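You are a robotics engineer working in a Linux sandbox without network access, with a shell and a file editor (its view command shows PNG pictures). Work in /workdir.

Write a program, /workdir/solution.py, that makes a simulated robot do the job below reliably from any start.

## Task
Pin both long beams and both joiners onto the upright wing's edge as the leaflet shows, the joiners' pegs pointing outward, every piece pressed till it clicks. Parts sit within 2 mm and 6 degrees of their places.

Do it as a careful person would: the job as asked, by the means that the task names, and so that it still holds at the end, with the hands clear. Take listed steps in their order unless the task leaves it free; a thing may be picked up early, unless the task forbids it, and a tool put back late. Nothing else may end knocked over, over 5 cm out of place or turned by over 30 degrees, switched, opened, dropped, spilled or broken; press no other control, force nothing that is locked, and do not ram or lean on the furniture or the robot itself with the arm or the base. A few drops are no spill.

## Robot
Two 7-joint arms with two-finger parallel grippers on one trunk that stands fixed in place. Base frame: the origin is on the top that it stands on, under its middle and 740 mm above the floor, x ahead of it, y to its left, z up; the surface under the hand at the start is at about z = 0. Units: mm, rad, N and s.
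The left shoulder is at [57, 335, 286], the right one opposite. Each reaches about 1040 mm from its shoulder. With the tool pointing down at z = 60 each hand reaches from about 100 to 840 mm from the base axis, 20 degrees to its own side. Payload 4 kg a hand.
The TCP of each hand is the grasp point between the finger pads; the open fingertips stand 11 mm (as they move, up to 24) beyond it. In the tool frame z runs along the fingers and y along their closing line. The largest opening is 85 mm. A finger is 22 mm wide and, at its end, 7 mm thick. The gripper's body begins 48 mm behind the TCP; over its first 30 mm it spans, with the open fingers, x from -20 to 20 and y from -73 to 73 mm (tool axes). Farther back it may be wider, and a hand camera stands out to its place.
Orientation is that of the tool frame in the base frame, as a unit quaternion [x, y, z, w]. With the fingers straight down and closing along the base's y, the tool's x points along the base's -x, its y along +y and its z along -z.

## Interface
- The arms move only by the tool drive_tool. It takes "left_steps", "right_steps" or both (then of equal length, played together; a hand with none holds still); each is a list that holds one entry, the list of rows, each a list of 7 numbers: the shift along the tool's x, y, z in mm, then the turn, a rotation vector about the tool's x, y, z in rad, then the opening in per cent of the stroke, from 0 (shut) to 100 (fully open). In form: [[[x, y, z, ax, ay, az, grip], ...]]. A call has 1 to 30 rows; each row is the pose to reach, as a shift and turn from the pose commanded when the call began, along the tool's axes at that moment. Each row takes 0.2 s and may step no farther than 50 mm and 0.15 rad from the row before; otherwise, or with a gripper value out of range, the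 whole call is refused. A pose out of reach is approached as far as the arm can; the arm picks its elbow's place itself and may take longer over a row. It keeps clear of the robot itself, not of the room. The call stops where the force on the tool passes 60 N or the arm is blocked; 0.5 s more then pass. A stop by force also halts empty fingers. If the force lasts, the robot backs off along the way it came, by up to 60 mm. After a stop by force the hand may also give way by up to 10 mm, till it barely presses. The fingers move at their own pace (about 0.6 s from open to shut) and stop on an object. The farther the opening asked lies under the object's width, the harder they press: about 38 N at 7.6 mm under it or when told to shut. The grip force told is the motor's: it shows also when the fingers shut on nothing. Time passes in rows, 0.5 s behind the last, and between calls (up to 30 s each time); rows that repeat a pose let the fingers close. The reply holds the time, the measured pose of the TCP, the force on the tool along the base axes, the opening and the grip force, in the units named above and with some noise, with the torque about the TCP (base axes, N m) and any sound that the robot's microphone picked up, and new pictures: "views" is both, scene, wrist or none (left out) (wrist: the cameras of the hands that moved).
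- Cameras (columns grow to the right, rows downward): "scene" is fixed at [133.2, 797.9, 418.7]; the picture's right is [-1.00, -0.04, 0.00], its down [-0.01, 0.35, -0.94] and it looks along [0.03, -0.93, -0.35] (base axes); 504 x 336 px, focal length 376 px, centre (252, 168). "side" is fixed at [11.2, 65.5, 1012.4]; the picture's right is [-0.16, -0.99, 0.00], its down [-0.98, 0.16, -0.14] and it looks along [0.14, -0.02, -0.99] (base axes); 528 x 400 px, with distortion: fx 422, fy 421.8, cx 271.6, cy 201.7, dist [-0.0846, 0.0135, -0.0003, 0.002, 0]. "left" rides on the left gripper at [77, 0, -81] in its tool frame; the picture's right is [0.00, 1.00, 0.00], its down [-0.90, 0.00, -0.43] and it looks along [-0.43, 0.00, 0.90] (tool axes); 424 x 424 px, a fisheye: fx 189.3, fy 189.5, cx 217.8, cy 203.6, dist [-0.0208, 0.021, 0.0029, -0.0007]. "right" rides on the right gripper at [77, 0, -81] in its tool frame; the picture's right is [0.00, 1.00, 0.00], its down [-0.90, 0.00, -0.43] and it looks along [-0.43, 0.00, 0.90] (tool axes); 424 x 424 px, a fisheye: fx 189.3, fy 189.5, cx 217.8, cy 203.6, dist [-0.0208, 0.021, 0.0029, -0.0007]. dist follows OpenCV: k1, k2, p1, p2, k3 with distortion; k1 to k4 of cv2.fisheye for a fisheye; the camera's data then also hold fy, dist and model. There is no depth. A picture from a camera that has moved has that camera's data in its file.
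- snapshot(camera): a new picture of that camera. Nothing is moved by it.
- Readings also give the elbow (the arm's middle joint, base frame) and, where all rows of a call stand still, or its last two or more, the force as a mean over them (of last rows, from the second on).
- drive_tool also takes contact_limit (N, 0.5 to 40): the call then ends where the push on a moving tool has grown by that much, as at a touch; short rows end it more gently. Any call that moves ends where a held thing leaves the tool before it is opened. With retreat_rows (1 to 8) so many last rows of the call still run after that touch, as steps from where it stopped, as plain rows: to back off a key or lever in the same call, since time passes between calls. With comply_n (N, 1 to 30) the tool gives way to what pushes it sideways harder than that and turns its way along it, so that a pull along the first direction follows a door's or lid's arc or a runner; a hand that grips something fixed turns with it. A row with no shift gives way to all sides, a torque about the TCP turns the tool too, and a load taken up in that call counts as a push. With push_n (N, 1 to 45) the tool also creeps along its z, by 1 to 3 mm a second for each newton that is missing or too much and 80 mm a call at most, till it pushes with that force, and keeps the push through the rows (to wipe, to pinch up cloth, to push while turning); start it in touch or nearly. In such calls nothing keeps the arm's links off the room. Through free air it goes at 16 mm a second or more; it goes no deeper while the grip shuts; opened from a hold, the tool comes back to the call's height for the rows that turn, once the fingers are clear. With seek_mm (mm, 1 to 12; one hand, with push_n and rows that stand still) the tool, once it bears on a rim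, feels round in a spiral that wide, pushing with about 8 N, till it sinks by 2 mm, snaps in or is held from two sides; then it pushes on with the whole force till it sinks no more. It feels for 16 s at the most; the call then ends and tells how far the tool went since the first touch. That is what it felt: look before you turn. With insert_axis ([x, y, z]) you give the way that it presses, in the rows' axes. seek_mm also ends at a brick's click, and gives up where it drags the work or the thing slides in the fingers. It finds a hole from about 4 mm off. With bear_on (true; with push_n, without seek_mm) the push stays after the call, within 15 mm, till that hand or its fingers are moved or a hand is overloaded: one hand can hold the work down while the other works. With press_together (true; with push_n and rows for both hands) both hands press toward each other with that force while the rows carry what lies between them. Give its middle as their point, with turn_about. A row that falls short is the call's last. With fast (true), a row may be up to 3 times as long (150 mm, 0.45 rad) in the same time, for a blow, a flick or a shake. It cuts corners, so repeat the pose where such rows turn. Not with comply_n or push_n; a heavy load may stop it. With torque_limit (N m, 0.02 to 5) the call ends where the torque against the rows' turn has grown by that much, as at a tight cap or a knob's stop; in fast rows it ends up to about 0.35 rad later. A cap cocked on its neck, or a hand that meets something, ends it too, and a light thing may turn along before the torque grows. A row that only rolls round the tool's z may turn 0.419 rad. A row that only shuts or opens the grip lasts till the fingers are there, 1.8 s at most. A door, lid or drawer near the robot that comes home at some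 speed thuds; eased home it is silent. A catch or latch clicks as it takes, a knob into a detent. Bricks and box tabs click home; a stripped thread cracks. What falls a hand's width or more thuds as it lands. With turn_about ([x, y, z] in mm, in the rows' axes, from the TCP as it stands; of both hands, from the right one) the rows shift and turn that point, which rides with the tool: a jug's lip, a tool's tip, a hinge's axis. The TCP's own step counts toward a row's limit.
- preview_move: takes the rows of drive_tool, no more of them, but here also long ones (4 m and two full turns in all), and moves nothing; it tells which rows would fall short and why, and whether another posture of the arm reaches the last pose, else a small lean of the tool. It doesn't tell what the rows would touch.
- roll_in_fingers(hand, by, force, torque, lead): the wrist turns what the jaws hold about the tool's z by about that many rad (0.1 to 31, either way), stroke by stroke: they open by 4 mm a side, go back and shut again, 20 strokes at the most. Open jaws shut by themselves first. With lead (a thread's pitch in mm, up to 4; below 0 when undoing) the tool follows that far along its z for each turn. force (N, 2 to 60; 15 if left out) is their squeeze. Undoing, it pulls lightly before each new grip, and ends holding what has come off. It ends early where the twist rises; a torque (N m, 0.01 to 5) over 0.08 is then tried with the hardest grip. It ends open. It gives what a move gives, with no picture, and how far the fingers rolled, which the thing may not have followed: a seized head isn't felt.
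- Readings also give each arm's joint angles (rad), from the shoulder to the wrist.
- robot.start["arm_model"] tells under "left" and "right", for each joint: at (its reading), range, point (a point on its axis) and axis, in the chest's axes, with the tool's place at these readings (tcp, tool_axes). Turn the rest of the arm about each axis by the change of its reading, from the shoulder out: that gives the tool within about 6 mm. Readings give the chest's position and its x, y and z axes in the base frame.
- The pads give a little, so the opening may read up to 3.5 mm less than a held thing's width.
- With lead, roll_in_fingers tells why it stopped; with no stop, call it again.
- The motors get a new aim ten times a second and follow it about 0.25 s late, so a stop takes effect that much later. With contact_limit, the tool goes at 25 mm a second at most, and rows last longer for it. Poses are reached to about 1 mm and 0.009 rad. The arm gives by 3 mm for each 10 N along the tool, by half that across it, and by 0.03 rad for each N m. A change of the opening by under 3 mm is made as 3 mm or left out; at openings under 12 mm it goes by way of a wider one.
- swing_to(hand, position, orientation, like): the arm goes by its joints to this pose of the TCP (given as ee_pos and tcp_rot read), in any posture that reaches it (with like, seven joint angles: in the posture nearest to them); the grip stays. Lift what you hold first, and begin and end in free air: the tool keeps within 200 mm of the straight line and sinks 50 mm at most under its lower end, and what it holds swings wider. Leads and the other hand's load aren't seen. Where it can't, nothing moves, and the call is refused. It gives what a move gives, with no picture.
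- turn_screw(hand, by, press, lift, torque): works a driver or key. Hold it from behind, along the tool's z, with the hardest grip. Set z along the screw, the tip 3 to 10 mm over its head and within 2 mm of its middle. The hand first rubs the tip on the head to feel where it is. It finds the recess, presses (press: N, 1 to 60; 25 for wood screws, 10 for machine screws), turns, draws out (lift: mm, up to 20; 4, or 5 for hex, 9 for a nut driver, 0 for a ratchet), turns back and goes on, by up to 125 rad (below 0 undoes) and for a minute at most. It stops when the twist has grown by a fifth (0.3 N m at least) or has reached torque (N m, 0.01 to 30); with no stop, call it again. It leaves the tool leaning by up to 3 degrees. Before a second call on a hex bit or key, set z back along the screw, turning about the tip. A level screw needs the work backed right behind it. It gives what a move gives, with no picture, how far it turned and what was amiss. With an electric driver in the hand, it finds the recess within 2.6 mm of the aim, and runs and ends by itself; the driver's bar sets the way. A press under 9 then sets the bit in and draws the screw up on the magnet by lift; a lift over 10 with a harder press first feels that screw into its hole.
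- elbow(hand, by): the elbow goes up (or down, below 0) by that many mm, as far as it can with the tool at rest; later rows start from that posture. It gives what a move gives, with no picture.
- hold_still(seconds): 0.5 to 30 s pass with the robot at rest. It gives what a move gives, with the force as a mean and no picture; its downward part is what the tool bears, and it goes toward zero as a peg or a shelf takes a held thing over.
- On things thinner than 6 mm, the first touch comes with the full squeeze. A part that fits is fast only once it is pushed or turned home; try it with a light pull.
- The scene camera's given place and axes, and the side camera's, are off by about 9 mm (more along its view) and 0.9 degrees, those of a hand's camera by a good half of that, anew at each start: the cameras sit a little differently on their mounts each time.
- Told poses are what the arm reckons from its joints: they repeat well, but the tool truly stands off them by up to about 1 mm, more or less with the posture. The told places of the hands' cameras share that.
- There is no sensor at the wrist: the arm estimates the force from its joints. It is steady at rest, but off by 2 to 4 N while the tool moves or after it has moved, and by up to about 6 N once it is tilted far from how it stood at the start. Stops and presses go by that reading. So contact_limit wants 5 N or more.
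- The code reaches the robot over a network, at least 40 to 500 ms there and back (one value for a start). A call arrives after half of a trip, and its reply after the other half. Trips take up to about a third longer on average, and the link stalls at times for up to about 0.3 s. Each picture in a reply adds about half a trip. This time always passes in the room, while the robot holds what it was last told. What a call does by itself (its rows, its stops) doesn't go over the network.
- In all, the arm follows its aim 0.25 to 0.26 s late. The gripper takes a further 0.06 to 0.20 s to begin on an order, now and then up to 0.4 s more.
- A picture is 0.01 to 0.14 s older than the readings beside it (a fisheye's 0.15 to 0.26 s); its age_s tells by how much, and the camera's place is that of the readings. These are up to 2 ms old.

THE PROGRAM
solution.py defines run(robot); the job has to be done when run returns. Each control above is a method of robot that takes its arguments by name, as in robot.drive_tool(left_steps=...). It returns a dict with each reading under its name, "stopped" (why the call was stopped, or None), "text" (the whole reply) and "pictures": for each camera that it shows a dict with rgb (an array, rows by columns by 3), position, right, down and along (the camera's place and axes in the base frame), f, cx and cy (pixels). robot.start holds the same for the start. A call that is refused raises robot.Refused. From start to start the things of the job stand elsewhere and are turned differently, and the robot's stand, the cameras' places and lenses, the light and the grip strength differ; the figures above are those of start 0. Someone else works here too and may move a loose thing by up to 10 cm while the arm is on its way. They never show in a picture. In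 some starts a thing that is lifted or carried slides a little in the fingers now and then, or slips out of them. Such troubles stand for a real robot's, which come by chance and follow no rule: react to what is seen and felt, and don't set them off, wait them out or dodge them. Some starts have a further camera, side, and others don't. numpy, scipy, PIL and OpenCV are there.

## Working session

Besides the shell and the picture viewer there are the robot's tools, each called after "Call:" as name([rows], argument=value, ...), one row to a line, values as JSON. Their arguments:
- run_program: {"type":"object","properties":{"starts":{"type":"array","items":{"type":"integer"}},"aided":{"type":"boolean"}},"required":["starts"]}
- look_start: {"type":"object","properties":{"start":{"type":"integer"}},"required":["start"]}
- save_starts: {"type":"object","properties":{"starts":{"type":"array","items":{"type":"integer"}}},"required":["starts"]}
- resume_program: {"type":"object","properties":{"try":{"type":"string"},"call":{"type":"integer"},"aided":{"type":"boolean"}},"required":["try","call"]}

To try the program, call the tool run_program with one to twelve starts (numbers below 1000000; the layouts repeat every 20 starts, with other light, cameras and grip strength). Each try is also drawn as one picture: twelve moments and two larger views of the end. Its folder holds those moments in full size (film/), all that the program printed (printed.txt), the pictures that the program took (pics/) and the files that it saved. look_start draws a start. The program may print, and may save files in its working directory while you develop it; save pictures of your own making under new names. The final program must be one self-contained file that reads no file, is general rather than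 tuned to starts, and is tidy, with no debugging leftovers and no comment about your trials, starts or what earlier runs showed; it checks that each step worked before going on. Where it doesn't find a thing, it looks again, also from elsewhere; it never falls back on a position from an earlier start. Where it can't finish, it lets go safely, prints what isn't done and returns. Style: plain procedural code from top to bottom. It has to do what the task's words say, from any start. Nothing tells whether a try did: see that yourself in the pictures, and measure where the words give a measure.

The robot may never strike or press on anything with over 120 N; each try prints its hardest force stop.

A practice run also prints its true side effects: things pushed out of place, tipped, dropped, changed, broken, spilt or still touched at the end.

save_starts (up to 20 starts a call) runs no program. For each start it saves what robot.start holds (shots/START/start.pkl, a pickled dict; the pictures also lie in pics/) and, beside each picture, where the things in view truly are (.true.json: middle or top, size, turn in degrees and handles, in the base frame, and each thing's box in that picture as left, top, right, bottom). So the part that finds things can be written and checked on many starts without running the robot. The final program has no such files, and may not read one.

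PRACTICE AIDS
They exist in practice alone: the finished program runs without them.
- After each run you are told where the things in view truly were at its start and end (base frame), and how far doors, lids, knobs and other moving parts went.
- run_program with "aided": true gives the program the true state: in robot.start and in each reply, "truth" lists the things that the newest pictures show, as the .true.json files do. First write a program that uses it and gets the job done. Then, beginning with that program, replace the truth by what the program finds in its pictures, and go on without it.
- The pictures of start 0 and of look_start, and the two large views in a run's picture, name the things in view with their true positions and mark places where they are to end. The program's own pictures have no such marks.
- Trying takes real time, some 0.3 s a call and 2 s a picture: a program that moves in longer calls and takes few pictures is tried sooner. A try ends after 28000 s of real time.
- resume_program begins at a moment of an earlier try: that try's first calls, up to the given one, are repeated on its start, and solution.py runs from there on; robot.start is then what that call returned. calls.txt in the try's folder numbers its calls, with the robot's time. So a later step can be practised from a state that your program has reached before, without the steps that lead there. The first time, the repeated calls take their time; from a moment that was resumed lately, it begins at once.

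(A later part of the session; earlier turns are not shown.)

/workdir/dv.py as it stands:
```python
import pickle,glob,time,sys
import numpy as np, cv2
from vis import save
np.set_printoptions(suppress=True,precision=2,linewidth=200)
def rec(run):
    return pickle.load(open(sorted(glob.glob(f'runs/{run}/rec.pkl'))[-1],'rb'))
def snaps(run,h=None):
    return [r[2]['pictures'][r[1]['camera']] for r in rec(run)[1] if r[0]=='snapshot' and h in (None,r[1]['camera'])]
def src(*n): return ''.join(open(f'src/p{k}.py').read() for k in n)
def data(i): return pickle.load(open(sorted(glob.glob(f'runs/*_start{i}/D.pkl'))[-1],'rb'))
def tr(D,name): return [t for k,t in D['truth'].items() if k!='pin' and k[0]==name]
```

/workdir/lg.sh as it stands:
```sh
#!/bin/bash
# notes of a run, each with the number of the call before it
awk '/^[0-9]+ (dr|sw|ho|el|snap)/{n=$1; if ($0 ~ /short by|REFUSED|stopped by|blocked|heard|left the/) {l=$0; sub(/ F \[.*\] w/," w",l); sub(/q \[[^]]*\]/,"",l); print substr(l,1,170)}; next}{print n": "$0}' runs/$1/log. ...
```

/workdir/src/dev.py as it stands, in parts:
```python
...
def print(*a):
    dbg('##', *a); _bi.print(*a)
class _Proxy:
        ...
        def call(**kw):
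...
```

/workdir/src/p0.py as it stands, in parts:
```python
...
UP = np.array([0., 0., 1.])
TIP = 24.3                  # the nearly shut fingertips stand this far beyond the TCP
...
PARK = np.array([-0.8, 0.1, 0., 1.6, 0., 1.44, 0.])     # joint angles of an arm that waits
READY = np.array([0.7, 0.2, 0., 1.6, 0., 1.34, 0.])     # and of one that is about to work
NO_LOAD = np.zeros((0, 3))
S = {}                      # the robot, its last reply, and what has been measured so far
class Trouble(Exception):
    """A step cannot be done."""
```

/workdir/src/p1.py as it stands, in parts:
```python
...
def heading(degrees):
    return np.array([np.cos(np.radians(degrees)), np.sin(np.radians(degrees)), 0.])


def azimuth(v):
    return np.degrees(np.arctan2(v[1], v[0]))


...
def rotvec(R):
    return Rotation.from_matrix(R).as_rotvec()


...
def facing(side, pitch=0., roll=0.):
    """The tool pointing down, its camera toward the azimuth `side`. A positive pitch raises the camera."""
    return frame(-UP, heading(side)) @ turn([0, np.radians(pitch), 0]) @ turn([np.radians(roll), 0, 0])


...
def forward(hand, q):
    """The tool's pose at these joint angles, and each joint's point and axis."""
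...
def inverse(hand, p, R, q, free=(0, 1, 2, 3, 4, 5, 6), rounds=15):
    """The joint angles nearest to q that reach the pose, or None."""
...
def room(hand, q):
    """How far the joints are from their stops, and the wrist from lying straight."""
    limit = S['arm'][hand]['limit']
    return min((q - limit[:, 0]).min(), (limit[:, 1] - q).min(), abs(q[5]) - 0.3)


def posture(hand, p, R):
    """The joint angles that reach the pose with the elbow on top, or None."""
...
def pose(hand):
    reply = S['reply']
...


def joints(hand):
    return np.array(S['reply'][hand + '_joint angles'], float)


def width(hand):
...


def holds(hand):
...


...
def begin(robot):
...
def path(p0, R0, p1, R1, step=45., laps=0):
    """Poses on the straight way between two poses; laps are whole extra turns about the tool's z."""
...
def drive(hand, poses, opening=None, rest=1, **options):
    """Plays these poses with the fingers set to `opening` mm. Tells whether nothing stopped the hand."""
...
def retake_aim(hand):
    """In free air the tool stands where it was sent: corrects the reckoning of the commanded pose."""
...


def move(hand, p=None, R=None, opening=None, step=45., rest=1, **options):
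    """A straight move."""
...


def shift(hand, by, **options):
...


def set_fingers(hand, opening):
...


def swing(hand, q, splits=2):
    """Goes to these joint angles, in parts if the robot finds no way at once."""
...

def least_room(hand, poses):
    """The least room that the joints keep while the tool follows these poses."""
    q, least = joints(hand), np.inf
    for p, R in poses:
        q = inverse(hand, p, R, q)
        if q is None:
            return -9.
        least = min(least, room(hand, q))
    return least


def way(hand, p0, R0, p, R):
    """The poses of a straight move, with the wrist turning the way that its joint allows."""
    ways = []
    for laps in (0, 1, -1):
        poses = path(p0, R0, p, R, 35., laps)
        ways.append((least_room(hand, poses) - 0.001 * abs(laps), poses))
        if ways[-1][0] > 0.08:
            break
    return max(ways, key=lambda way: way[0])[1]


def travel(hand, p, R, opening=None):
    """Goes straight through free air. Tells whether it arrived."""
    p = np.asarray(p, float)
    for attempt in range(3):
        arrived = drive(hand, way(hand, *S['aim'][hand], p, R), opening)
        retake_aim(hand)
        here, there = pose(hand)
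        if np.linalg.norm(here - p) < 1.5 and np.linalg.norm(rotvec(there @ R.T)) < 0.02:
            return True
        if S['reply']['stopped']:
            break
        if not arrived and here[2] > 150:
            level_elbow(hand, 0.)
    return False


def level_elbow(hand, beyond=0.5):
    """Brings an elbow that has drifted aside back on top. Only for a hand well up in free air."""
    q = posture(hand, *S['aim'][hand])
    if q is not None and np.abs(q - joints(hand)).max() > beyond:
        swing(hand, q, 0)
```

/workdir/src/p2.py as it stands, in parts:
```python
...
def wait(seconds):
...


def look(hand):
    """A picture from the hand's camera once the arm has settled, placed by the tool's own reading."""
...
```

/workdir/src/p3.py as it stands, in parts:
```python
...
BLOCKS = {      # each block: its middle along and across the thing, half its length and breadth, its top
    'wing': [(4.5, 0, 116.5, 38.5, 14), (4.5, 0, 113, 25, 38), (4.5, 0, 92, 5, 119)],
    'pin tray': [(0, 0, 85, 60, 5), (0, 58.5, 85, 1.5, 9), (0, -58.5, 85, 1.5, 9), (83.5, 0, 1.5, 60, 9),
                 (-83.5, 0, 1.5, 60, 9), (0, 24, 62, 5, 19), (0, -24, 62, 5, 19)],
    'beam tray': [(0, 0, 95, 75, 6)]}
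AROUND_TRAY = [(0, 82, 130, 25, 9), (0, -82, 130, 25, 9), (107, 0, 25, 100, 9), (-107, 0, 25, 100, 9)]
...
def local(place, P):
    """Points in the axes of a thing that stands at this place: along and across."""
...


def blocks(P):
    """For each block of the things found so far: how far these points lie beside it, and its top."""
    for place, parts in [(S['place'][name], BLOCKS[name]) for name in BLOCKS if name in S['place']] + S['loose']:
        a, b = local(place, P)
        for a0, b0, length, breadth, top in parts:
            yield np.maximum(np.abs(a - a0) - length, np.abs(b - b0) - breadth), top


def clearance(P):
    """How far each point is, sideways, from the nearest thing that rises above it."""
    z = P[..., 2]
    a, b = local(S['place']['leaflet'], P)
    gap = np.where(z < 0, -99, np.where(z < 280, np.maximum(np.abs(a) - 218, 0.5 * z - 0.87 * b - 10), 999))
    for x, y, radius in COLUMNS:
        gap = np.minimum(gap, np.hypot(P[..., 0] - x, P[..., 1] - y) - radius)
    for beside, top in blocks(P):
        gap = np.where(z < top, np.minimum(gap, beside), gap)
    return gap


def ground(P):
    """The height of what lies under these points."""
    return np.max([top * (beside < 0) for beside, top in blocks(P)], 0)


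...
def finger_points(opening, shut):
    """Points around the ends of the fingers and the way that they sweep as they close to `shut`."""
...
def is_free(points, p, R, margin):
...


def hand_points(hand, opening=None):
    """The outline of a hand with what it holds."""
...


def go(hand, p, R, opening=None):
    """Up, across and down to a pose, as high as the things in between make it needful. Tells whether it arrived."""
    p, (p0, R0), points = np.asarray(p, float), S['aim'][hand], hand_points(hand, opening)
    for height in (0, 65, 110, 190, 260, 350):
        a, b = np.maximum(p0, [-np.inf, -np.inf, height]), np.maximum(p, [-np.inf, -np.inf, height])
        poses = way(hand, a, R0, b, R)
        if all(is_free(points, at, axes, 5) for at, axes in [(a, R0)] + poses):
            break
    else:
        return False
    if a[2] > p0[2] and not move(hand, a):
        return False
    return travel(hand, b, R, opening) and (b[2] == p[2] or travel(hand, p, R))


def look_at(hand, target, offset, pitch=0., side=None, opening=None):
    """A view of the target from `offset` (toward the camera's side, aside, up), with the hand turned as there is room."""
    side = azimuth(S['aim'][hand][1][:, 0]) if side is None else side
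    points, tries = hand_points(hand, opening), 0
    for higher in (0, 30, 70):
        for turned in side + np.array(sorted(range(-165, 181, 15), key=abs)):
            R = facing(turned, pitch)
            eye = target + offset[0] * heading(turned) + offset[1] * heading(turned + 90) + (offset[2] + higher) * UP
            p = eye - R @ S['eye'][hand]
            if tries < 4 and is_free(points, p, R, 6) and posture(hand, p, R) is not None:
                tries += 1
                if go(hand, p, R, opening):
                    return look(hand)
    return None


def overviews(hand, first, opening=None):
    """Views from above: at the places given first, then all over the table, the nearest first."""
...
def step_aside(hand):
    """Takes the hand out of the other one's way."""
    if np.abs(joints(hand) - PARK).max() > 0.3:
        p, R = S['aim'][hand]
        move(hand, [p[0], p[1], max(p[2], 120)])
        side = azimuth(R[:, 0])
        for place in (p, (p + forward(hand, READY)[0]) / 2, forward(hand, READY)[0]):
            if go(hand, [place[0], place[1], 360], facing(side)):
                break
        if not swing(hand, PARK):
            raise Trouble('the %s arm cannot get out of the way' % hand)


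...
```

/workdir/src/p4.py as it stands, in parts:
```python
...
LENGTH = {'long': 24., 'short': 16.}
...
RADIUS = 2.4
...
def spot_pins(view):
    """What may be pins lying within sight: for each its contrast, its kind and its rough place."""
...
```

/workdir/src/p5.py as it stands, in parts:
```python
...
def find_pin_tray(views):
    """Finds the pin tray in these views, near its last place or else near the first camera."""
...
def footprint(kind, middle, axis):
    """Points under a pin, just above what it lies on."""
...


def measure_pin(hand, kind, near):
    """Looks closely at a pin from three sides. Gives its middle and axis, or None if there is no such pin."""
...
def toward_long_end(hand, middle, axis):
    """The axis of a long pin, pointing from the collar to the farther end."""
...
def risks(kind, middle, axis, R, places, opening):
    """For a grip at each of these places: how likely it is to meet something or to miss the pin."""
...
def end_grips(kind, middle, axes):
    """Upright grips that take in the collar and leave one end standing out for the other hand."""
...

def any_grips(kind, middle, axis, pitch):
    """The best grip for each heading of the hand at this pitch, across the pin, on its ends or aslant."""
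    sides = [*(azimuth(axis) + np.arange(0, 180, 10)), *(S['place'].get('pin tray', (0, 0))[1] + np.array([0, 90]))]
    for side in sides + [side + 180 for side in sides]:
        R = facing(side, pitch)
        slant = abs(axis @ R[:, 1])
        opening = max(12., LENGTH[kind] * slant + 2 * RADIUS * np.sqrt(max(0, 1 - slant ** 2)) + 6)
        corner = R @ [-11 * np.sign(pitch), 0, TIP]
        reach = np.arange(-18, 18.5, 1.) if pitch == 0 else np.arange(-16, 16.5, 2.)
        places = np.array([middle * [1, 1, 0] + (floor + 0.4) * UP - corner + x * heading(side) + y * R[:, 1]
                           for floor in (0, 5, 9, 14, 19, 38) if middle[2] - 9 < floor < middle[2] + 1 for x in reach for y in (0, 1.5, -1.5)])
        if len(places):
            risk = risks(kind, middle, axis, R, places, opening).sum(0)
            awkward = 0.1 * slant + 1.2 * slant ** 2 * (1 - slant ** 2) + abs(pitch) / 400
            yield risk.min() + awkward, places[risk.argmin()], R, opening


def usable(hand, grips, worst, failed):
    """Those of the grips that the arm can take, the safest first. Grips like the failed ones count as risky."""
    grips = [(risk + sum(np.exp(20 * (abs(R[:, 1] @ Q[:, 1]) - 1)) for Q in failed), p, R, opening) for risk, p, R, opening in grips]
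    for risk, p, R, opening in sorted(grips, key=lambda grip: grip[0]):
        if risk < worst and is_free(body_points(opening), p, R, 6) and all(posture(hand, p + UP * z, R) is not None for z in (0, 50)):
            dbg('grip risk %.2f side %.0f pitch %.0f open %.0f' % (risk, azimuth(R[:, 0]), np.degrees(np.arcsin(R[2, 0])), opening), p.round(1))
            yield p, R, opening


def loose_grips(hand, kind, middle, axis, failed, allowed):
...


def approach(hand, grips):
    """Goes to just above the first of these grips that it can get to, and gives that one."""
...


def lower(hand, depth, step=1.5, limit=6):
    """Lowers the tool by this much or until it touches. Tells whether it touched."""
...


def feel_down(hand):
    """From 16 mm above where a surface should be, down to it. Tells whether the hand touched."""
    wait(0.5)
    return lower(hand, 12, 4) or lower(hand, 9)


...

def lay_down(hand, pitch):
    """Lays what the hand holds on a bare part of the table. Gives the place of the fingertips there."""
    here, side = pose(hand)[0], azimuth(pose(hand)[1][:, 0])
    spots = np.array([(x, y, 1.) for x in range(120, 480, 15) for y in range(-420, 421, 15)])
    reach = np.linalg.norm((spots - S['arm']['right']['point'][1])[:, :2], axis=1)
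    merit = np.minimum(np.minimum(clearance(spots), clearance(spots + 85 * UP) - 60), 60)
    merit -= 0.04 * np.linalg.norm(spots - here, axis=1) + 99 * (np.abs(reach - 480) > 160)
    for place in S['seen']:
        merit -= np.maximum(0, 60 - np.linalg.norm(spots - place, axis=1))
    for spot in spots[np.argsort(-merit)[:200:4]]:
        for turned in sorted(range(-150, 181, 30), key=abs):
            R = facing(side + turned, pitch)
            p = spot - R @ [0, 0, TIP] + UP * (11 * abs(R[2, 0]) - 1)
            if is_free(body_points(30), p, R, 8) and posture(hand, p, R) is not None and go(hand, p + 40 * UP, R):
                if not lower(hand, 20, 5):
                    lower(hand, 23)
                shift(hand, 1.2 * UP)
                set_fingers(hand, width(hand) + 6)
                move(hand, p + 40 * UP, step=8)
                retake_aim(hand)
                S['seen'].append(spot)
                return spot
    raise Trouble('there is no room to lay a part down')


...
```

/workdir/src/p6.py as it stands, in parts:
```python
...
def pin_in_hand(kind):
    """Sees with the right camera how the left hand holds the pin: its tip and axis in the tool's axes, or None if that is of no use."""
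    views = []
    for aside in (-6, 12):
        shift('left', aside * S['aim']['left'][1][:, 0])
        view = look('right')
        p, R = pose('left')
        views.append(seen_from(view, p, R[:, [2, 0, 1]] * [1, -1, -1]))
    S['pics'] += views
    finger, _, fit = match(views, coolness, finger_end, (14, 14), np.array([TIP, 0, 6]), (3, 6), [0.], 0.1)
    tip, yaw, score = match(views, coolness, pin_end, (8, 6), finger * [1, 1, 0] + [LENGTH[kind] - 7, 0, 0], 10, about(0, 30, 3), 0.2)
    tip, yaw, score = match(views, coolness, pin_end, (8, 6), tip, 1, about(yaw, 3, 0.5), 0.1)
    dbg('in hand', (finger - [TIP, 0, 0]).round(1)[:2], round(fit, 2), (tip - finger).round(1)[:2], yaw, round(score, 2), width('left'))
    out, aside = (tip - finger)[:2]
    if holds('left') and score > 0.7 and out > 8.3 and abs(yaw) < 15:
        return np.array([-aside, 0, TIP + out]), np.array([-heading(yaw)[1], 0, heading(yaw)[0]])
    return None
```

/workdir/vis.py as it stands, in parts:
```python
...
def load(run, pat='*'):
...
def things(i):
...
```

View /workdir/tmp/a.png

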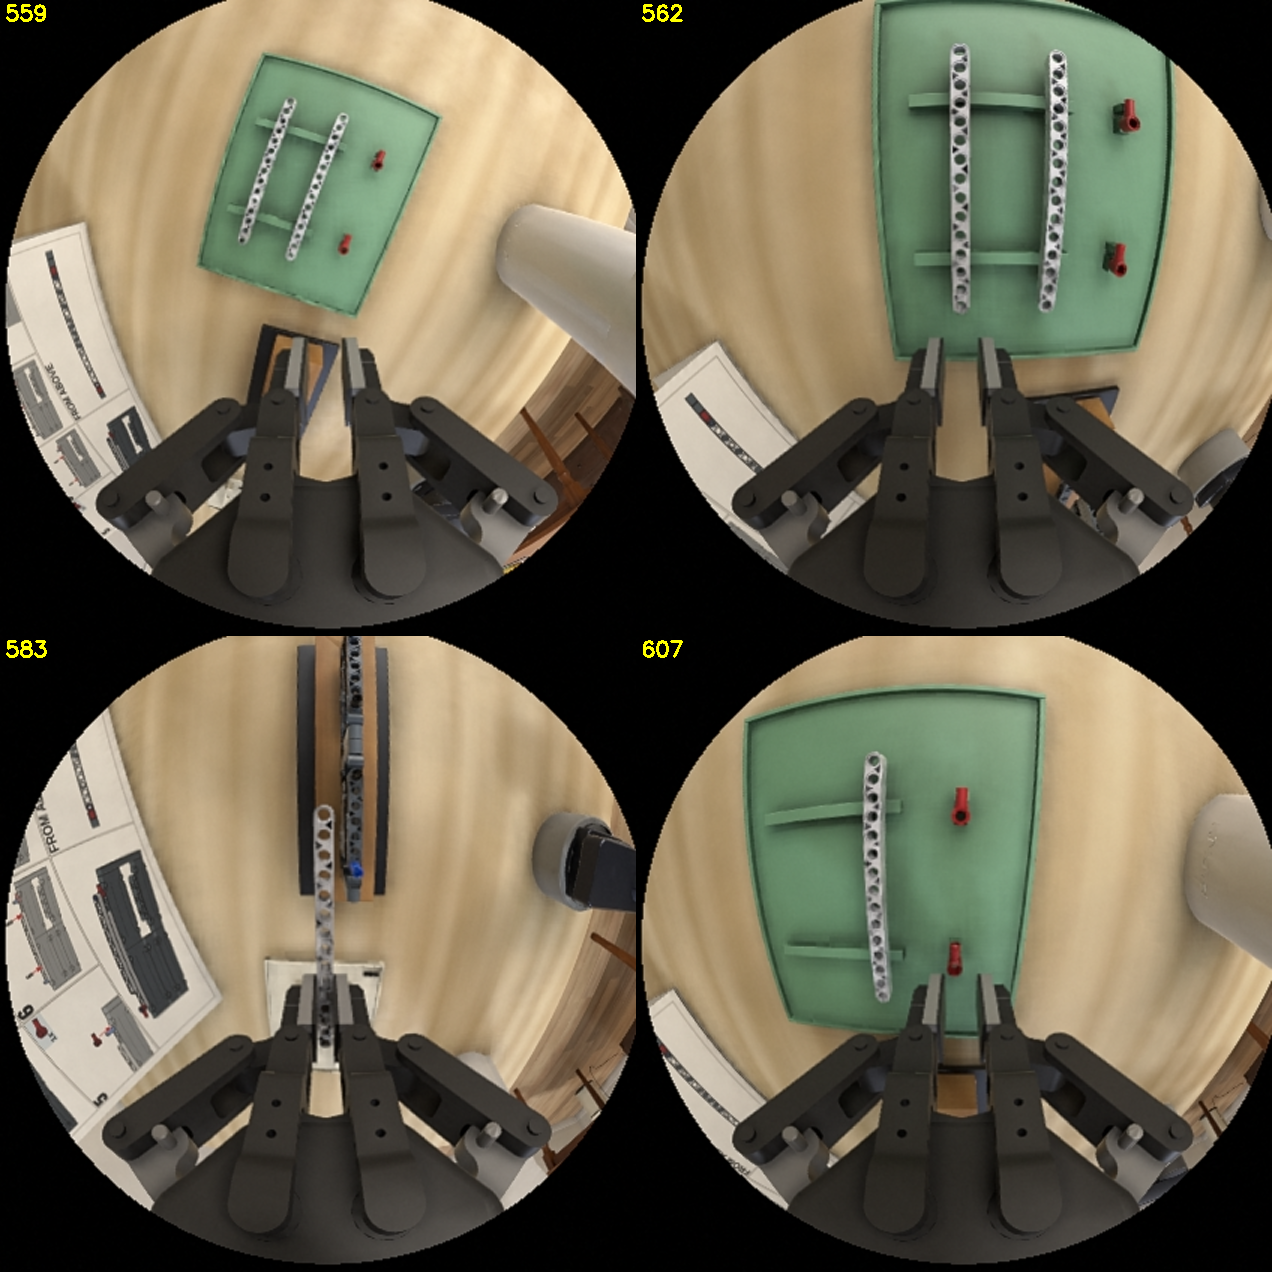

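```bash
cd /workdir && cp -r src src_032 && python - <<'E'
import re
def sub(f,a,b):
    s=open(f).read(); assert s.count(a)==1,(f,a,s.count(a)); open(f,'w').write(s.replace(a,b))
def cut(f,a,b,new):
    s=open(f).read(); i=s.index(a); j=s.index(b,i) if b else len(s); open(f,'w').write(s[:i]+new+s[j:])

cut('src/p1.py','def least_room','def level_elbow','''def least_room(hand, poses):
    """The least room that the joints, and the elbow over the table, keep while the tool follows these poses."""
    q, least = joints(hand), np.inf
    for p, R in poses:
        q = inverse(hand, p, R, q)
        if q is None:
            return -9.
        least = min(least, room(hand, q), (forward(hand, q)[2][3, 2] - 300) / 500)
    return least


def way(hand, p0, R0, p, R, then=()):
    """A straight move with the wrist turning the way that its joint allows: the room that it leaves, and its poses."""
    ways = []
    for laps in (0, 1, -1):
        poses = path(p0, R0, p, R, 35., laps)
        ways.append((least_room(hand, [*poses, *then]) - 0.001 * abs(laps), poses))
        if ways[-1][0] > 0.08:
            break
    return max(ways, key=lambda way: way[0])


def travel(hand, p, R, opening=None, poses=None):
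    """Goes straight through free air. Tells whether it arrived."""
    for attempt in range(3):
        arrived = drive(hand, poses if poses and not attempt else way(hand, *S['aim'][hand], p, R)[1], opening)
        retake_aim(hand)
        here, there = pose(hand)
        if np.linalg.norm(here - p) < 1.5 and np.linalg.norm(rotvec(there @ R.T)) < 0.02:
            return True
        if S['reply']['stopped']:
            break
        if not arrived and here[2] > 150:
            level_elbow(hand)
    return False


''')
cut('src/p1.py','def level_elbow',None,'''def level_elbow(hand):
    """Brings an elbow that has drifted aside back on top. Only for a hand well up in free air."""
    q = posture(hand, *S['aim'][hand])
    if q is not None:
        swing(hand, q, 0)


''')
cut('src/p3.py','def go(hand','def look_at','''def go(hand, p, R, opening=None, may_swing=True):
    """Up, across and down to a pose, as high as the things in between make it needful. Tells whether it arrived."""
    (p0, R0), points = S['aim'][hand], hand_points(hand, opening)
    for height in (0, 65, 110, 190, 260, 350):
        a, b = (np.r_[at[:2], max(at[2], height)] for at in (p0, p))
        least, poses = way(hand, a, R0, b, R, [(p, R)])
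        if all(is_free(points, at, axes, 5) for at, axes in [(a, R0)] + poses):
            break
    else:
        return False
    q = posture(hand, p, R) if may_swing and least < 0.02 else None
    if q is not None:       # the straight way would end at a joint's stop or with the elbow down
        dbg('reseat', round(least, 2))
        rise(hand)
        return swing(hand, np.r_[READY[:6], q[6]]) and go(hand, p, R, opening, False)
    if a[2] > p0[2] and not move(hand, a):
        return False
    return travel(hand, b, R, opening, poses) and (b[2] == p[2] or travel(hand, p, R))


def rise(hand):
    """Takes the hand upright to where it is clear of everything on the table."""
    (p, R), hub = S['aim'][hand], forward(hand, READY)[0]
    move(hand, np.r_[p[:2], max(p[2], 120)])
    for place in (p, (p + hub) / 2, hub):
        if go(hand, np.r_[place[:2], 360], facing(azimuth(R[:, 0])), may_swing=False):
            break


''')
cut('src/p3.py',"        p, R = S['aim'][hand]\n        move(hand, [p[0], p[1], max(p[2], 120)])","        if not swing(hand, PARK)","        rise(hand)\n")

cut('src/p5.py','def any_grips','def usable','''def any_grips(kind, middle, axis, pitch):
    """The best grips for each heading of the hand at this pitch, across the pin, on its ends or aslant."""
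    sides = [*(azimuth(axis) + np.arange(0, 180, 10)), *(S['place'].get('pin tray', (0, 0))[1] + np.array([0, 90]))]
    for side in sides + [side + 180 for side in sides]:
        R = facing(side, pitch)
        slant = abs(axis @ R[:, 1])
        spread = LENGTH[kind] * slant + 2 * RADIUS * np.sqrt(max(0, 1 - slant ** 2))
        corner = R @ [-11 * np.sign(pitch), 0, TIP]
        reach = np.arange(-18, 18.5, 1.) if pitch == 0 else np.arange(-16, 16.5, 2.)
        places = np.array([middle * [1, 1, 0] + (floor + 0.4) * UP - corner + x * heading(side) + y * R[:, 1]
                           for floor in (0, 5, 9, 14, 19, 38) if middle[2] - 9 < floor < middle[2] + 2 for x in reach for y in (0, 1, -1)])
        for opening in (spread + 6.5, spread + 3.5) if len(places) else ():
            risk = risks(kind, middle, axis, R, places, opening).sum(0)
            awkward = 0.1 * slant + 1.2 * slant ** 2 * (1 - slant ** 2) + abs(pitch) / 400
            yield risk.min() + awkward, places[risk.argmin()], R, opening


''')
cut('src/p5.py','def feel_down','def lay_down','''def feel_down(hand, p, R):
    """From 16 mm above p, feels for the surface under it and stays just clear of that. Tells whether the way was free."""
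    wait(0.5)
    touched = lower(hand, 12, 4) or lower(hand, 7)
    height = pose(hand)[0][2]
    dbg('touch', touched, (pose(hand)[0] - p).round(1))
    if height > p[2] + 1.3:
        return False
    move(hand, np.r_[p[:2], height + 0.4 if height > p[2] - 2 else p[2]], R)
    return True


def grip_at(hand, kind, p, R):
    """Shuts the fingers just above the surface under a grip, and lifts if they hold a pin alone."""
    if feel_down(hand, p, R):
        set_fingers(hand, 0)
        if not (3.8 < width(hand) < 7.2 or 10.6 < width(hand) < LENGTH[kind] + 1.5):
            dbg('odd width', width(hand))
            set_fingers(hand, width(hand) + 4)
    move(hand, p + 32 * UP, R, step=8)
    retake_aim(hand)
    dbg('width', width(hand))
    return holds(hand)


def sweeps(kind, middle, axis):
    """Ways to push a cornered pin toward open ground with the side of the shut fingers, on its level or over a rim."""
    under, fingers, floor = footprint(kind, middle, axis), finger_points(0, 0), ground(middle)
    ahead = np.arange(2, 21, 2.)
    for side in S['place'].get('pin tray', (0, 0))[1] + np.arange(0, 360, 15):
        d, R = heading(side), facing(side)
        gaps = clearance(under + ahead[:, None, None] * d, loose=False).min(1)
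        gain = np.minimum(gaps, 12) - 0.1 * ahead - 99 * np.logical_or.accumulate(gaps < min(2, clearance(under, loose=False).min() - 0.3))
        for aside in (0, -3, 3):
            faced = np.abs((under - middle) @ R[:, 1] - aside) < 9
            touching = middle * [1, 1, 0] + (((under - middle) @ d)[faced].min() - 13) * d + aside * R[:, 1]
            for level in (5, 9) if floor == 5 else (floor,):
                line = touching + (level + 0.4 + TIP) * UP + np.r_[np.arange(-32, 1, 2.), ahead][:, None] * d
                points = line[:, None] + fingers @ R.T - 0.3 * UP
                landing, passing = clearance(points).min(1), clearance(points, loose=False).min(1)
                for start in range(16):
                    narrowest = np.minimum(np.minimum.accumulate(passing[start:])[-len(ahead):], landing[start])
                    risk = np.exp(-np.maximum(narrowest, -9) / 0.6) + (12 - gain) / 6 + (level - floor + abs(aside) / 3) / 10 - start / 100
                    yield risk.min(), line[start], R, line[-len(ahead):][risk.argmin()]


def sweep(hand, kind, middle, axis):
    """Pushes a cornered pin out. Gives where it should be now."""
    for risk, p, R, end in sorted(sweeps(kind, middle, axis), key=lambda plan: plan[0])[:150]:
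        if risk < 3 and approach(hand, usable(hand, [(0, p, R, 0.), (0, p, R * [-1, -1, 1], 0.)], 1, [])):
            dbg('sweep %.2f' % risk, p.round(1), (end - p).round(1))
            if feel_down(hand, p, S['aim'][hand][1]):
                shift(hand, end - p, step=2, contact_limit=6)
                middle = middle + R[:, 0] * max(0, (end - middle) @ R[:, 0] + 14)
            shift(hand, 30 * UP, step=6)
            retake_aim(hand)
            break
    return middle


''')
sub('src/p3.py','''def blocks(P):
    """For each block of the things found so far: how far these points lie beside it, and its top."""
    for place, parts in [(S['place'][name], BLOCKS[name]) for name in BLOCKS if name in S['place']] + S['loose']:''','''def blocks(P, loose=True):
    """For each block of the things found so far: how far these points lie beside it, and its top."""
    for place, parts in [(S['place'][name], BLOCKS[name]) for name in BLOCKS if name in S['place']] + S['loose'] * loose:''')
sub('src/p3.py','def clearance(P):','def clearance(P, loose=True):')
sub('src/p3.py',"    for beside, top in blocks(P):\n        gap","    for beside, top in blocks(P, loose):\n        gap")
sub('src/p3.py',"for beside, top in blocks(P)], 0)","for beside, top in blocks(P, False)], 0)")
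E
cat > tmp/feas.py <<'E'
import sys; sys.path.insert(0,'.')
from dv import *
import vis
exec(src(0,1,2,3,4,5,6))
def dbg(*a): LAST[:]=a
LAST=[]
for i in map(int,sys.argv[1:]):
    st=pickle.load(open(f'shots/{i}/start.pkl','rb'))
    class R_: start=st
    begin(R_)
    T=vis.things(i)
    try:
        D=data(i); T=T+[t for k,t in D['truth'].items() if k!='pin']
    except Exception as e: pass
    g=lambda n:[t for t in T if t['name']==n][0]
    w=g('upright wing'); S['place']['wing']=(np.array([*w['centre'][:2],102.])-4.5*heading(w['yaw']),w['yaw'])
    w=g('pin tray'); S['place']['pin tray']=(np.array([*w['centre'][:2],19.]),w['yaw'])
    w=g('wing leaflet'); S['place']['leaflet']=(np.array([*w['centre'][:2],8.])-96*heading(w['yaw']+90),w['yaw'])
    pins=[]
    for t in T:
        if t['name'].endswith(' pin') and all(np.linalg.norm(np.array(t['centre'])-u['centre'])>4 for u in pins): pins.append(t)
    for t in pins:
        kind=t['name'].split()[0]; m=np.array(t['centre'],float); ax=heading(t['yaw']+90)
        m[2]=ground(m)+2.8
        S['loose']=[((np.array(u['centre'],float),u['yaw']+90),[(0,0,LENGTH[u['name'].split()[0]]/2,2.6,u['centre'][2]+3)]) for u in pins if u is not t]
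        if ground(m)==5: S['loose'].append((S['place']['pin tray'],AROUND_TRAY))
        LAST[:]=['none']
        gr=next(loose_grips('right',kind,m,ax,[],30),None)
        r=float(LAST[0].split()[2]) if gr else 99
        if r>0.8:
            L=lambda P:np.round(local(S['place']['pin tray'],P))
            print(i,kind,L(m),(t['yaw']+90-S['place']['pin tray'][1])%180,LAST[0])
            t0=time.time()
            for risk,p,R,end in sorted(sweeps(kind,m,ax),key=lambda a:a[0])[:150]:
                if any(usable('right',[(0,p,R,0.),(0,p,R*[-1,-1,1],0.)],1,[])):
                    print('      sweep %.2f'%risk,L(p),L(end),p[2]-TIP,'%.1fs'%(time.time()-t0)); break
E
(python tmp/feas.py 0 1 2 3 4 5 6 7 8 9 > tmp/f1.txt &  python tmp/feas.py 10 11 12 13 14 15 16 17 18 19 > tmp/f2.txt; wait); cat tmp/f1.txt tmp/f2.txt
```

```text
0 short [-92.  13.] 37.0 grip risk 1.46 side 99 pitch 0 open 20
      sweep 11.06 [-95.  32.] [-95.  28.] 0.3999999999999986 0.2s
2 short [-69.  34.] 103.0 grip risk 1.10 side 90 pitch 20 open 23
      sweep 1.10 [-61.  54.] [-65.  47.] 9.400000000000002 0.3s
3 long [ 72. -22.] 113.0 grip risk 3.83 side 113 pitch -20 open 28
      sweep 1.30 [ 84. -65.] [ 77. -40.] 9.400000000000002 0.3s
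3 short [-48. -64.] 143.0 grip risk 5.25 side 0 pitch 0 open 22
      sweep 18.81 [-37. -83.] [-39. -80.] 0.3999999999999986 0.1s
3 short [ 72. -47.] 68.0 grip risk 2.13 side 158 pitch -40 open 8
      sweep 0.90 [ 78. -68.] [ 75. -58.] 9.400000000000002 0.3s
4 long [-31. -39.] 133.0 grip risk 1.38 side -3 pitch 0 open 26
      sweep 1.97 [ -8. -42.] [-12. -42.] 5.400000000000002 0.3s
4 short [ 72. -18.] 173.0 grip risk 3.80 side 80 pitch 0 open 11
      sweep 1.14 [ 85. -34.] [ 74. -15.] 9.400000000000002 0.3s
7 short [-87. -69.] 113.0 grip risk 1.95 side -28 pitch -20 open 22
8 long [-53.  51.] 47.0 grip risk 3.38 side 55 pitch 20 open 30
      sweep 1.40 [-27.  77.] [-46.  59.] 9.400000000000002 0.3s
9 short [ 91. -25.] 133.0 grip risk 1.78 side 90 pitch 0 open 21
      sweep 4.19 [ 94. -46.] [ 94. -42.] 0.3999999999999986 0.1s
13 long [ 53. -50.] 59.0 grip risk 3.45 side -128 pitch 20 open 30
      sweep 1.48 [ 35. -69.] [ 50. -53.] 9.400000000000002 0.3s
13 long [-76.   4.] 126.0 grip risk 3.53 side 119 pitch 20 open 28
      sweep 0.87 [-100.   10.] [-86.   6.] 9.400000000000002 0.3s
13 short [-74.  23.] 168.0 grip risk 7.65 side 71 pitch 20 open 8
      sweep 1.50 [-87.  39.] [-77.  22.] 9.400000000000002 0.3s
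14 short [ 90. -30.] 59.0 grip risk 1.55 side 90 pitch 0 open 23
      sweep 9.23 [ 93. -52.] [ 93. -48.] 0.3999999999999986 0.2s
15 short [-70.  46.] 25.0 grip risk 3.38 side 20 pitch 20 open 22
15 short [68. 27.] 146.0 grip risk 1.20 side 91 pitch 0 open 20
      sweep 1.97 [79.  8.] [77. 11.] 9.400000000000002 0.3s
16 short [-1. 37.] 35.0 grip risk 0.84 side 0 pitch 0 open 19
      sweep 1.92 [19. 48.] [15. 46.] 9.400000000000002 0.3s
17 short [-63. -38.] 22.0 grip risk 0.82 side 0 pitch 0 open 20
      sweep 1.17 [-84. -32.] [-78. -34.] 9.400000000000002 0.3s
18 long [ 66. -42.] 55.0 grip risk 3.38 side 48 pitch -20 open 31
      sweep 1.07 [ 52. -66.] [ 55. -60.] 9.400000000000002 0.3s
19 short [ 66. -14.] 146.0 grip risk 3.96 side -24 pitch 40 open 20
      sweep 1.51 [ 84. -28.] [ 80. -24.] 9.400000000000002 0.3s
```

```bash
cd /workdir && cat > tmp/ed.py <<'E'
def sub(f,a,b):
    s=open(f).read(); assert s.count(a)==1,(f,a,s.count(a)); open(f,'w').write(s.replace(a,b))
def cut(f,a,b,new):
    s=open(f).read(); i=s.index(a); j=s.index(b,i) if b else len(s); open(f,'w').write(s[:i]+new+s[j:])
E
python - <<'E'
from tmp.ed import *
cut('src/p5.py','def lay_down',None,'''def lay_down(hand, taker, pitch=0., roll=0.):
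    """Lays what the hand holds on a bare part of the table that the taking hand reaches. Gives that place."""
    here, side = pose(hand)[0], azimuth(pose(hand)[1][:, 0])
    spots = np.array([(x, y, 1.) for x in range(120, 480, 15) for y in range(-420, 421, 15)])
    reach = np.linalg.norm((spots - S['arm'][taker]['point'][1])[:, :2], axis=1)
    merit = np.minimum(np.minimum(clearance(spots), clearance(spots + 85 * UP) - 60), 60)
    merit -= 0.04 * np.linalg.norm(spots - here, axis=1) + 99 * (np.abs(reach - 510) > 125)
    for place in S['seen']:
        merit -= np.maximum(0, 50 - np.linalg.norm(spots - place, axis=1))
    for spot in spots[np.argsort(-merit)[:300:3]]:
        for turned in sorted(range(-150, 181, 30), key=abs):
            R = facing(side + turned, pitch, roll)
            p = spot - R @ [0, 0, TIP] + UP * (11 * abs(R[2, 0]) + 16 * abs(R[2, 1]) - 1)
            if is_free(hand_points(hand, 30), p + 12 * UP, R, 8) and posture(hand, p, R) is not None and go(hand, p + 40 * UP, R):
                wait(0.5)
                if not lower(hand, 20, 5):
                    lower(hand, 27)
                shift(hand, 1.2 * UP)
                set_fingers(hand, width(hand) + 6)
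                move(hand, p + 40 * UP, step=8)
                retake_aim(hand)
                S['load'][hand] = NO_LOAD
                dbg('laid', spot)
                return spot
    raise Trouble('there is no room to lay a part down')


def take_pin(kind, near):
    """Takes the pin lying there by the end that is to go in, first moving it to where that can be done."""
    failed, swept = [], False
    for attempt in range(10):
        pin = measure_pin('right', kind, near)
        if pin is None:
            return False
        near, axis = pin
        axes = [axis, -axis]
        if kind == 'long' and any(usable('right', end_grips(kind, near, axes), 0.3, failed)):
            axes = [toward_long_end('right', near, axis)]
        final = approach('right', usable('right', end_grips(kind, near, axes), 0.3, failed))
        grip = final or approach('right', loose_grips('right', kind, near, axis, failed, 30 if swept else 1.5))
        if grip is None and swept:
            break
        if grip is None:
            near = sweep('right', kind, near, axis)
        swept, S['loose'] = grip is None, []
        if grip is None or not grip_at('right', kind, *grip):
            failed += [grip[1]] if grip else []
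            if 'pin tray' in S['place']:
                find_pin_tray([look_at('right', S['place']['pin tray'][0], (0, 0, 150), opening=12) or look('right')])
        elif final and (kind == 'short' or width('right') > 5.4):
            return True
        else:
            along = grip[1].T @ axis
            pitch = np.degrees(np.arctan(along[2] / along[0]) if abs(axis[2]) > 0.2 and abs(along[1]) < 0.5 else np.arcsin(grip[1][2, 0]))
            near, failed = lay_down('right', 'right', np.clip(pitch, -40, 40)), []
    S['loose'] = []
    return False


def fetch_pin(kind):
    """Looks for a pin of this kind until the right hand has one."""
    call('right')
    wing = S['place']['wing']
    for attempt in range(2):
        middle = S['place']['pin tray'][0] if 'pin tray' in S['place'] else wing[0] - 240 * heading(wing[1])
        tried = []
        for view in overviews('right', [middle + offset for offset in ([0, 0, 0], [70, -50, 0], [-50, -50, 0], [20, 70, 0])], 12):
            if np.linalg.norm((view['p'] - middle)[:2]) < 5 or 'pin tray' not in S['place']:
                find_pin_tray([view])
            spots = sorted(spot_pins(view), key=lambda spot: -spot[0])
            S['seen'] = [place for _, _, place in spots]
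            for contrast, sort, place in spots:
                if sort == kind and contrast > 0.52 - 0.06 * attempt and all(np.linalg.norm(place - other) > 8 for other in tried):
                    tried.append(place)
                    if take_pin(kind, place):
                        return
                    break
    raise Trouble('no %s pin is to be found' % kind)
''')
sub('src/p6.py',"np.array([TIP, 0, 6]), (3, 6), [0.], 0.1)","np.array([TIP, 0, 6]), (1.5, 3), [0.], 0.1)")
E
for r in runs/03[12]_start*; do ./lg.sh $(basename $r) | grep -E "in hand \[.*\] [0-9.]+ \[" | grep -v array | awk '{printf "%s | ", $0} END{print ""}' | sed 's/in hand//g; s/[0-9]*: //g' | cut -c1-330; done
```

```text
 [0. 0.9] 0.88 [13. -0.7] 0 0.97 4.8 |  [-0.1 0.8] 0.88 [12.4 0.6] 0 0.94 4.8 |  [0.2 0.8] 0.88 [ 8.6 -0.1] 0 0.97 4.8 |  [0.2 1.1] 0.88 [10.6 0. ] 0 0.96 4.8 |  [0.2 0.9] 0.87 [10.4 0.1] 0 0.97 4.8 |  [0.1 0.8] 0.88 [10.7 -1.3] 0 0.96 4.8 | 
 [-0.4 1.4] 0.77 [13.2 -0.1] -1.5 0.92 4.9 | 
 [0.3 0.5] 0.91 [14.2 -0.5] 0 0.97 4.7 |  [0.5 0.6] 0.93 [13.8 0.6] 0 0.97 4.7 |  [0.5 0.9] 0.9 [10.4 -1.8] 0 0.97 4.7 |  [0.2 0.9] 0.91 [9.4 0.4] 0 0.96 4.7 |  [0.2 0.7] 0.91 [10.1 0.2] 0 0.96 4.7 |  [0.1 0.5] 0.91 [10.4 -0.3] 0 0.96 4.7 | 
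 [0.8 1. ] 0.91 [13. -0.2] 0 0.97 4.8 |  [0.8 0.8] 0.92 [13.3 -0.5] 0 0.96 4.8 |  [0.9 0.7] 0.91 [10.3 -0.3] 0 0.97 4.8 |  [0.9 0.6] 0.91 [9.9 0.4] 0 0.96 4.8 |  [0.8 0.7] 0.91 [10.3 -0.4] 0 0.98 4.8 |  [0.6 0.9] 0.92 [10.3 0.1] -3 0.96 4.8 | 
 [-0.1 1.5] 0.78 [12. -1.5] 0 0.91 4.9 |  [0.1 1.5] 0.84 [12.8 -1.8] 0 0.95 4.3 |  [0.4 1.4] 0.79 [11.1 -0.9] 0 0.92 4.9 |  [-0.1 1.4] 0.79 [ 9. -0.4] 0 0.97 4.9 |  [-0.1 1.8] 0.78 [10.8 -0.8] 0 0.98 4.9 |  [0.5 1.4] 0.79 [ 9.9 -1.2] 0 0.95 4.9 | 
 [0.3 0.6] 0.91 [13.7 0. ] 0 0.97 4.7 |  [0.4 1.1] 0.91 [12.2 -1.1] 0 0.97 4.7 |  [0.4 0.9] 0.91 [10.4 -0.6] 0 0.96 4.7 |  [0.6 1.2] 0.9 [10.2 1.2] 0 0.96 4.7 |  [0.5 1. ] 0.91 [10.3 -0.7] 0 0.97 4.7 |  [0.4 1.5] 0.91 [10.9 -0.4] 0 0.97 4.7 | 
 [0.5 0.8] 0.92 [13. -0.6] 0 0.94 4.8 |  [0.9 0.7] 0.93 [14. 0.8] 0 0.95 4.8 |  [0.8 0.9] 0.93 [10.4 -0.4] 0 0.98 4.8 |  [0.8 0.9] 0.93 [10.1 -0.2] 0 0.97 4.8 |  [0.6 0.6] 0.92 [10.1 0.8] 0 0.96 4.8 | 
 [1. 1.1] 0.95 [12.6 -0.5] 0 0.98 4.8 |  [1. 1.3] 0.95 [12.8 0.9] 0 0.96 4.8 |  [1. 1.] 0.95 [9.4 0. ] 0 0.96 4.8 |  [1.3 1.3] 0.95 [ 9.5 -0.4] 0 0.96 4.8 |  [1.1 1.3] 0.95 [ 9.9 -1.6] 0 0.96 4.8 |  [0.9 1. ] 0.95 [ 9. -0.9] 0 0.96 4.8 | 
 [0.8 0. ] 0.78 [13.1 0. ] -0.5 0.91 4.8 |  [1.1 0. ] 0.76 [13.3 1.6] 0 0.92 4.8 |  [ 1.1 -0.1] 0.76 [9.4 0.2] -3 0.96 4.8 |  [1.1 0.1] 0.77 [ 9.6 -0.3] 0 0.96 4.8 |  [1.2 0. ] 0.76 [10. -1.1] 0 0.95 4.8 |  [0.9 0. ] 0.77 [10. -0.1] 0 0.93 4.8 | 
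 [-3. 1.1] 0.68 [17. 0.9] 0 0.91 4.7 |  [-3. 0.9] 0.7 [17.3 0. ] 0 0.94 4.7 |  [-3. 1.1] 0.69 [13.8 0.2] 2.5 0.96 4.7 |  [-3. 0.9] 0.68 [13.1 0.4] 3 0.96 4.7 |  [-3. 1.4] 0.69 [12.7 -1.8] 0 0.96 4.7 | 
 [0.8 1.3] 0.82 [12.8 -0.1] 0 0.95 4.8 |  [0.9 1.3] 0.81 [12.4 -1. ] 0 0.95 4.8 |  [0.8 1.2] 0.82 [10.1 0.2] 0 0.96 4.8 |  [0.6 1.5] 0.83 [10.4 -1.2] 0 0.94 4.8 |  [0.6 1.3] 0.82 [10.2 -0.7] -2 0.96 4.8 |  [0.9 1.4] 0.81 [9.5 0.4] 2.5 0.97 4.8 | 
 [0.4 0.4] 0.89 [13.1 -0.6] 0 0.97 4.9 | 
```

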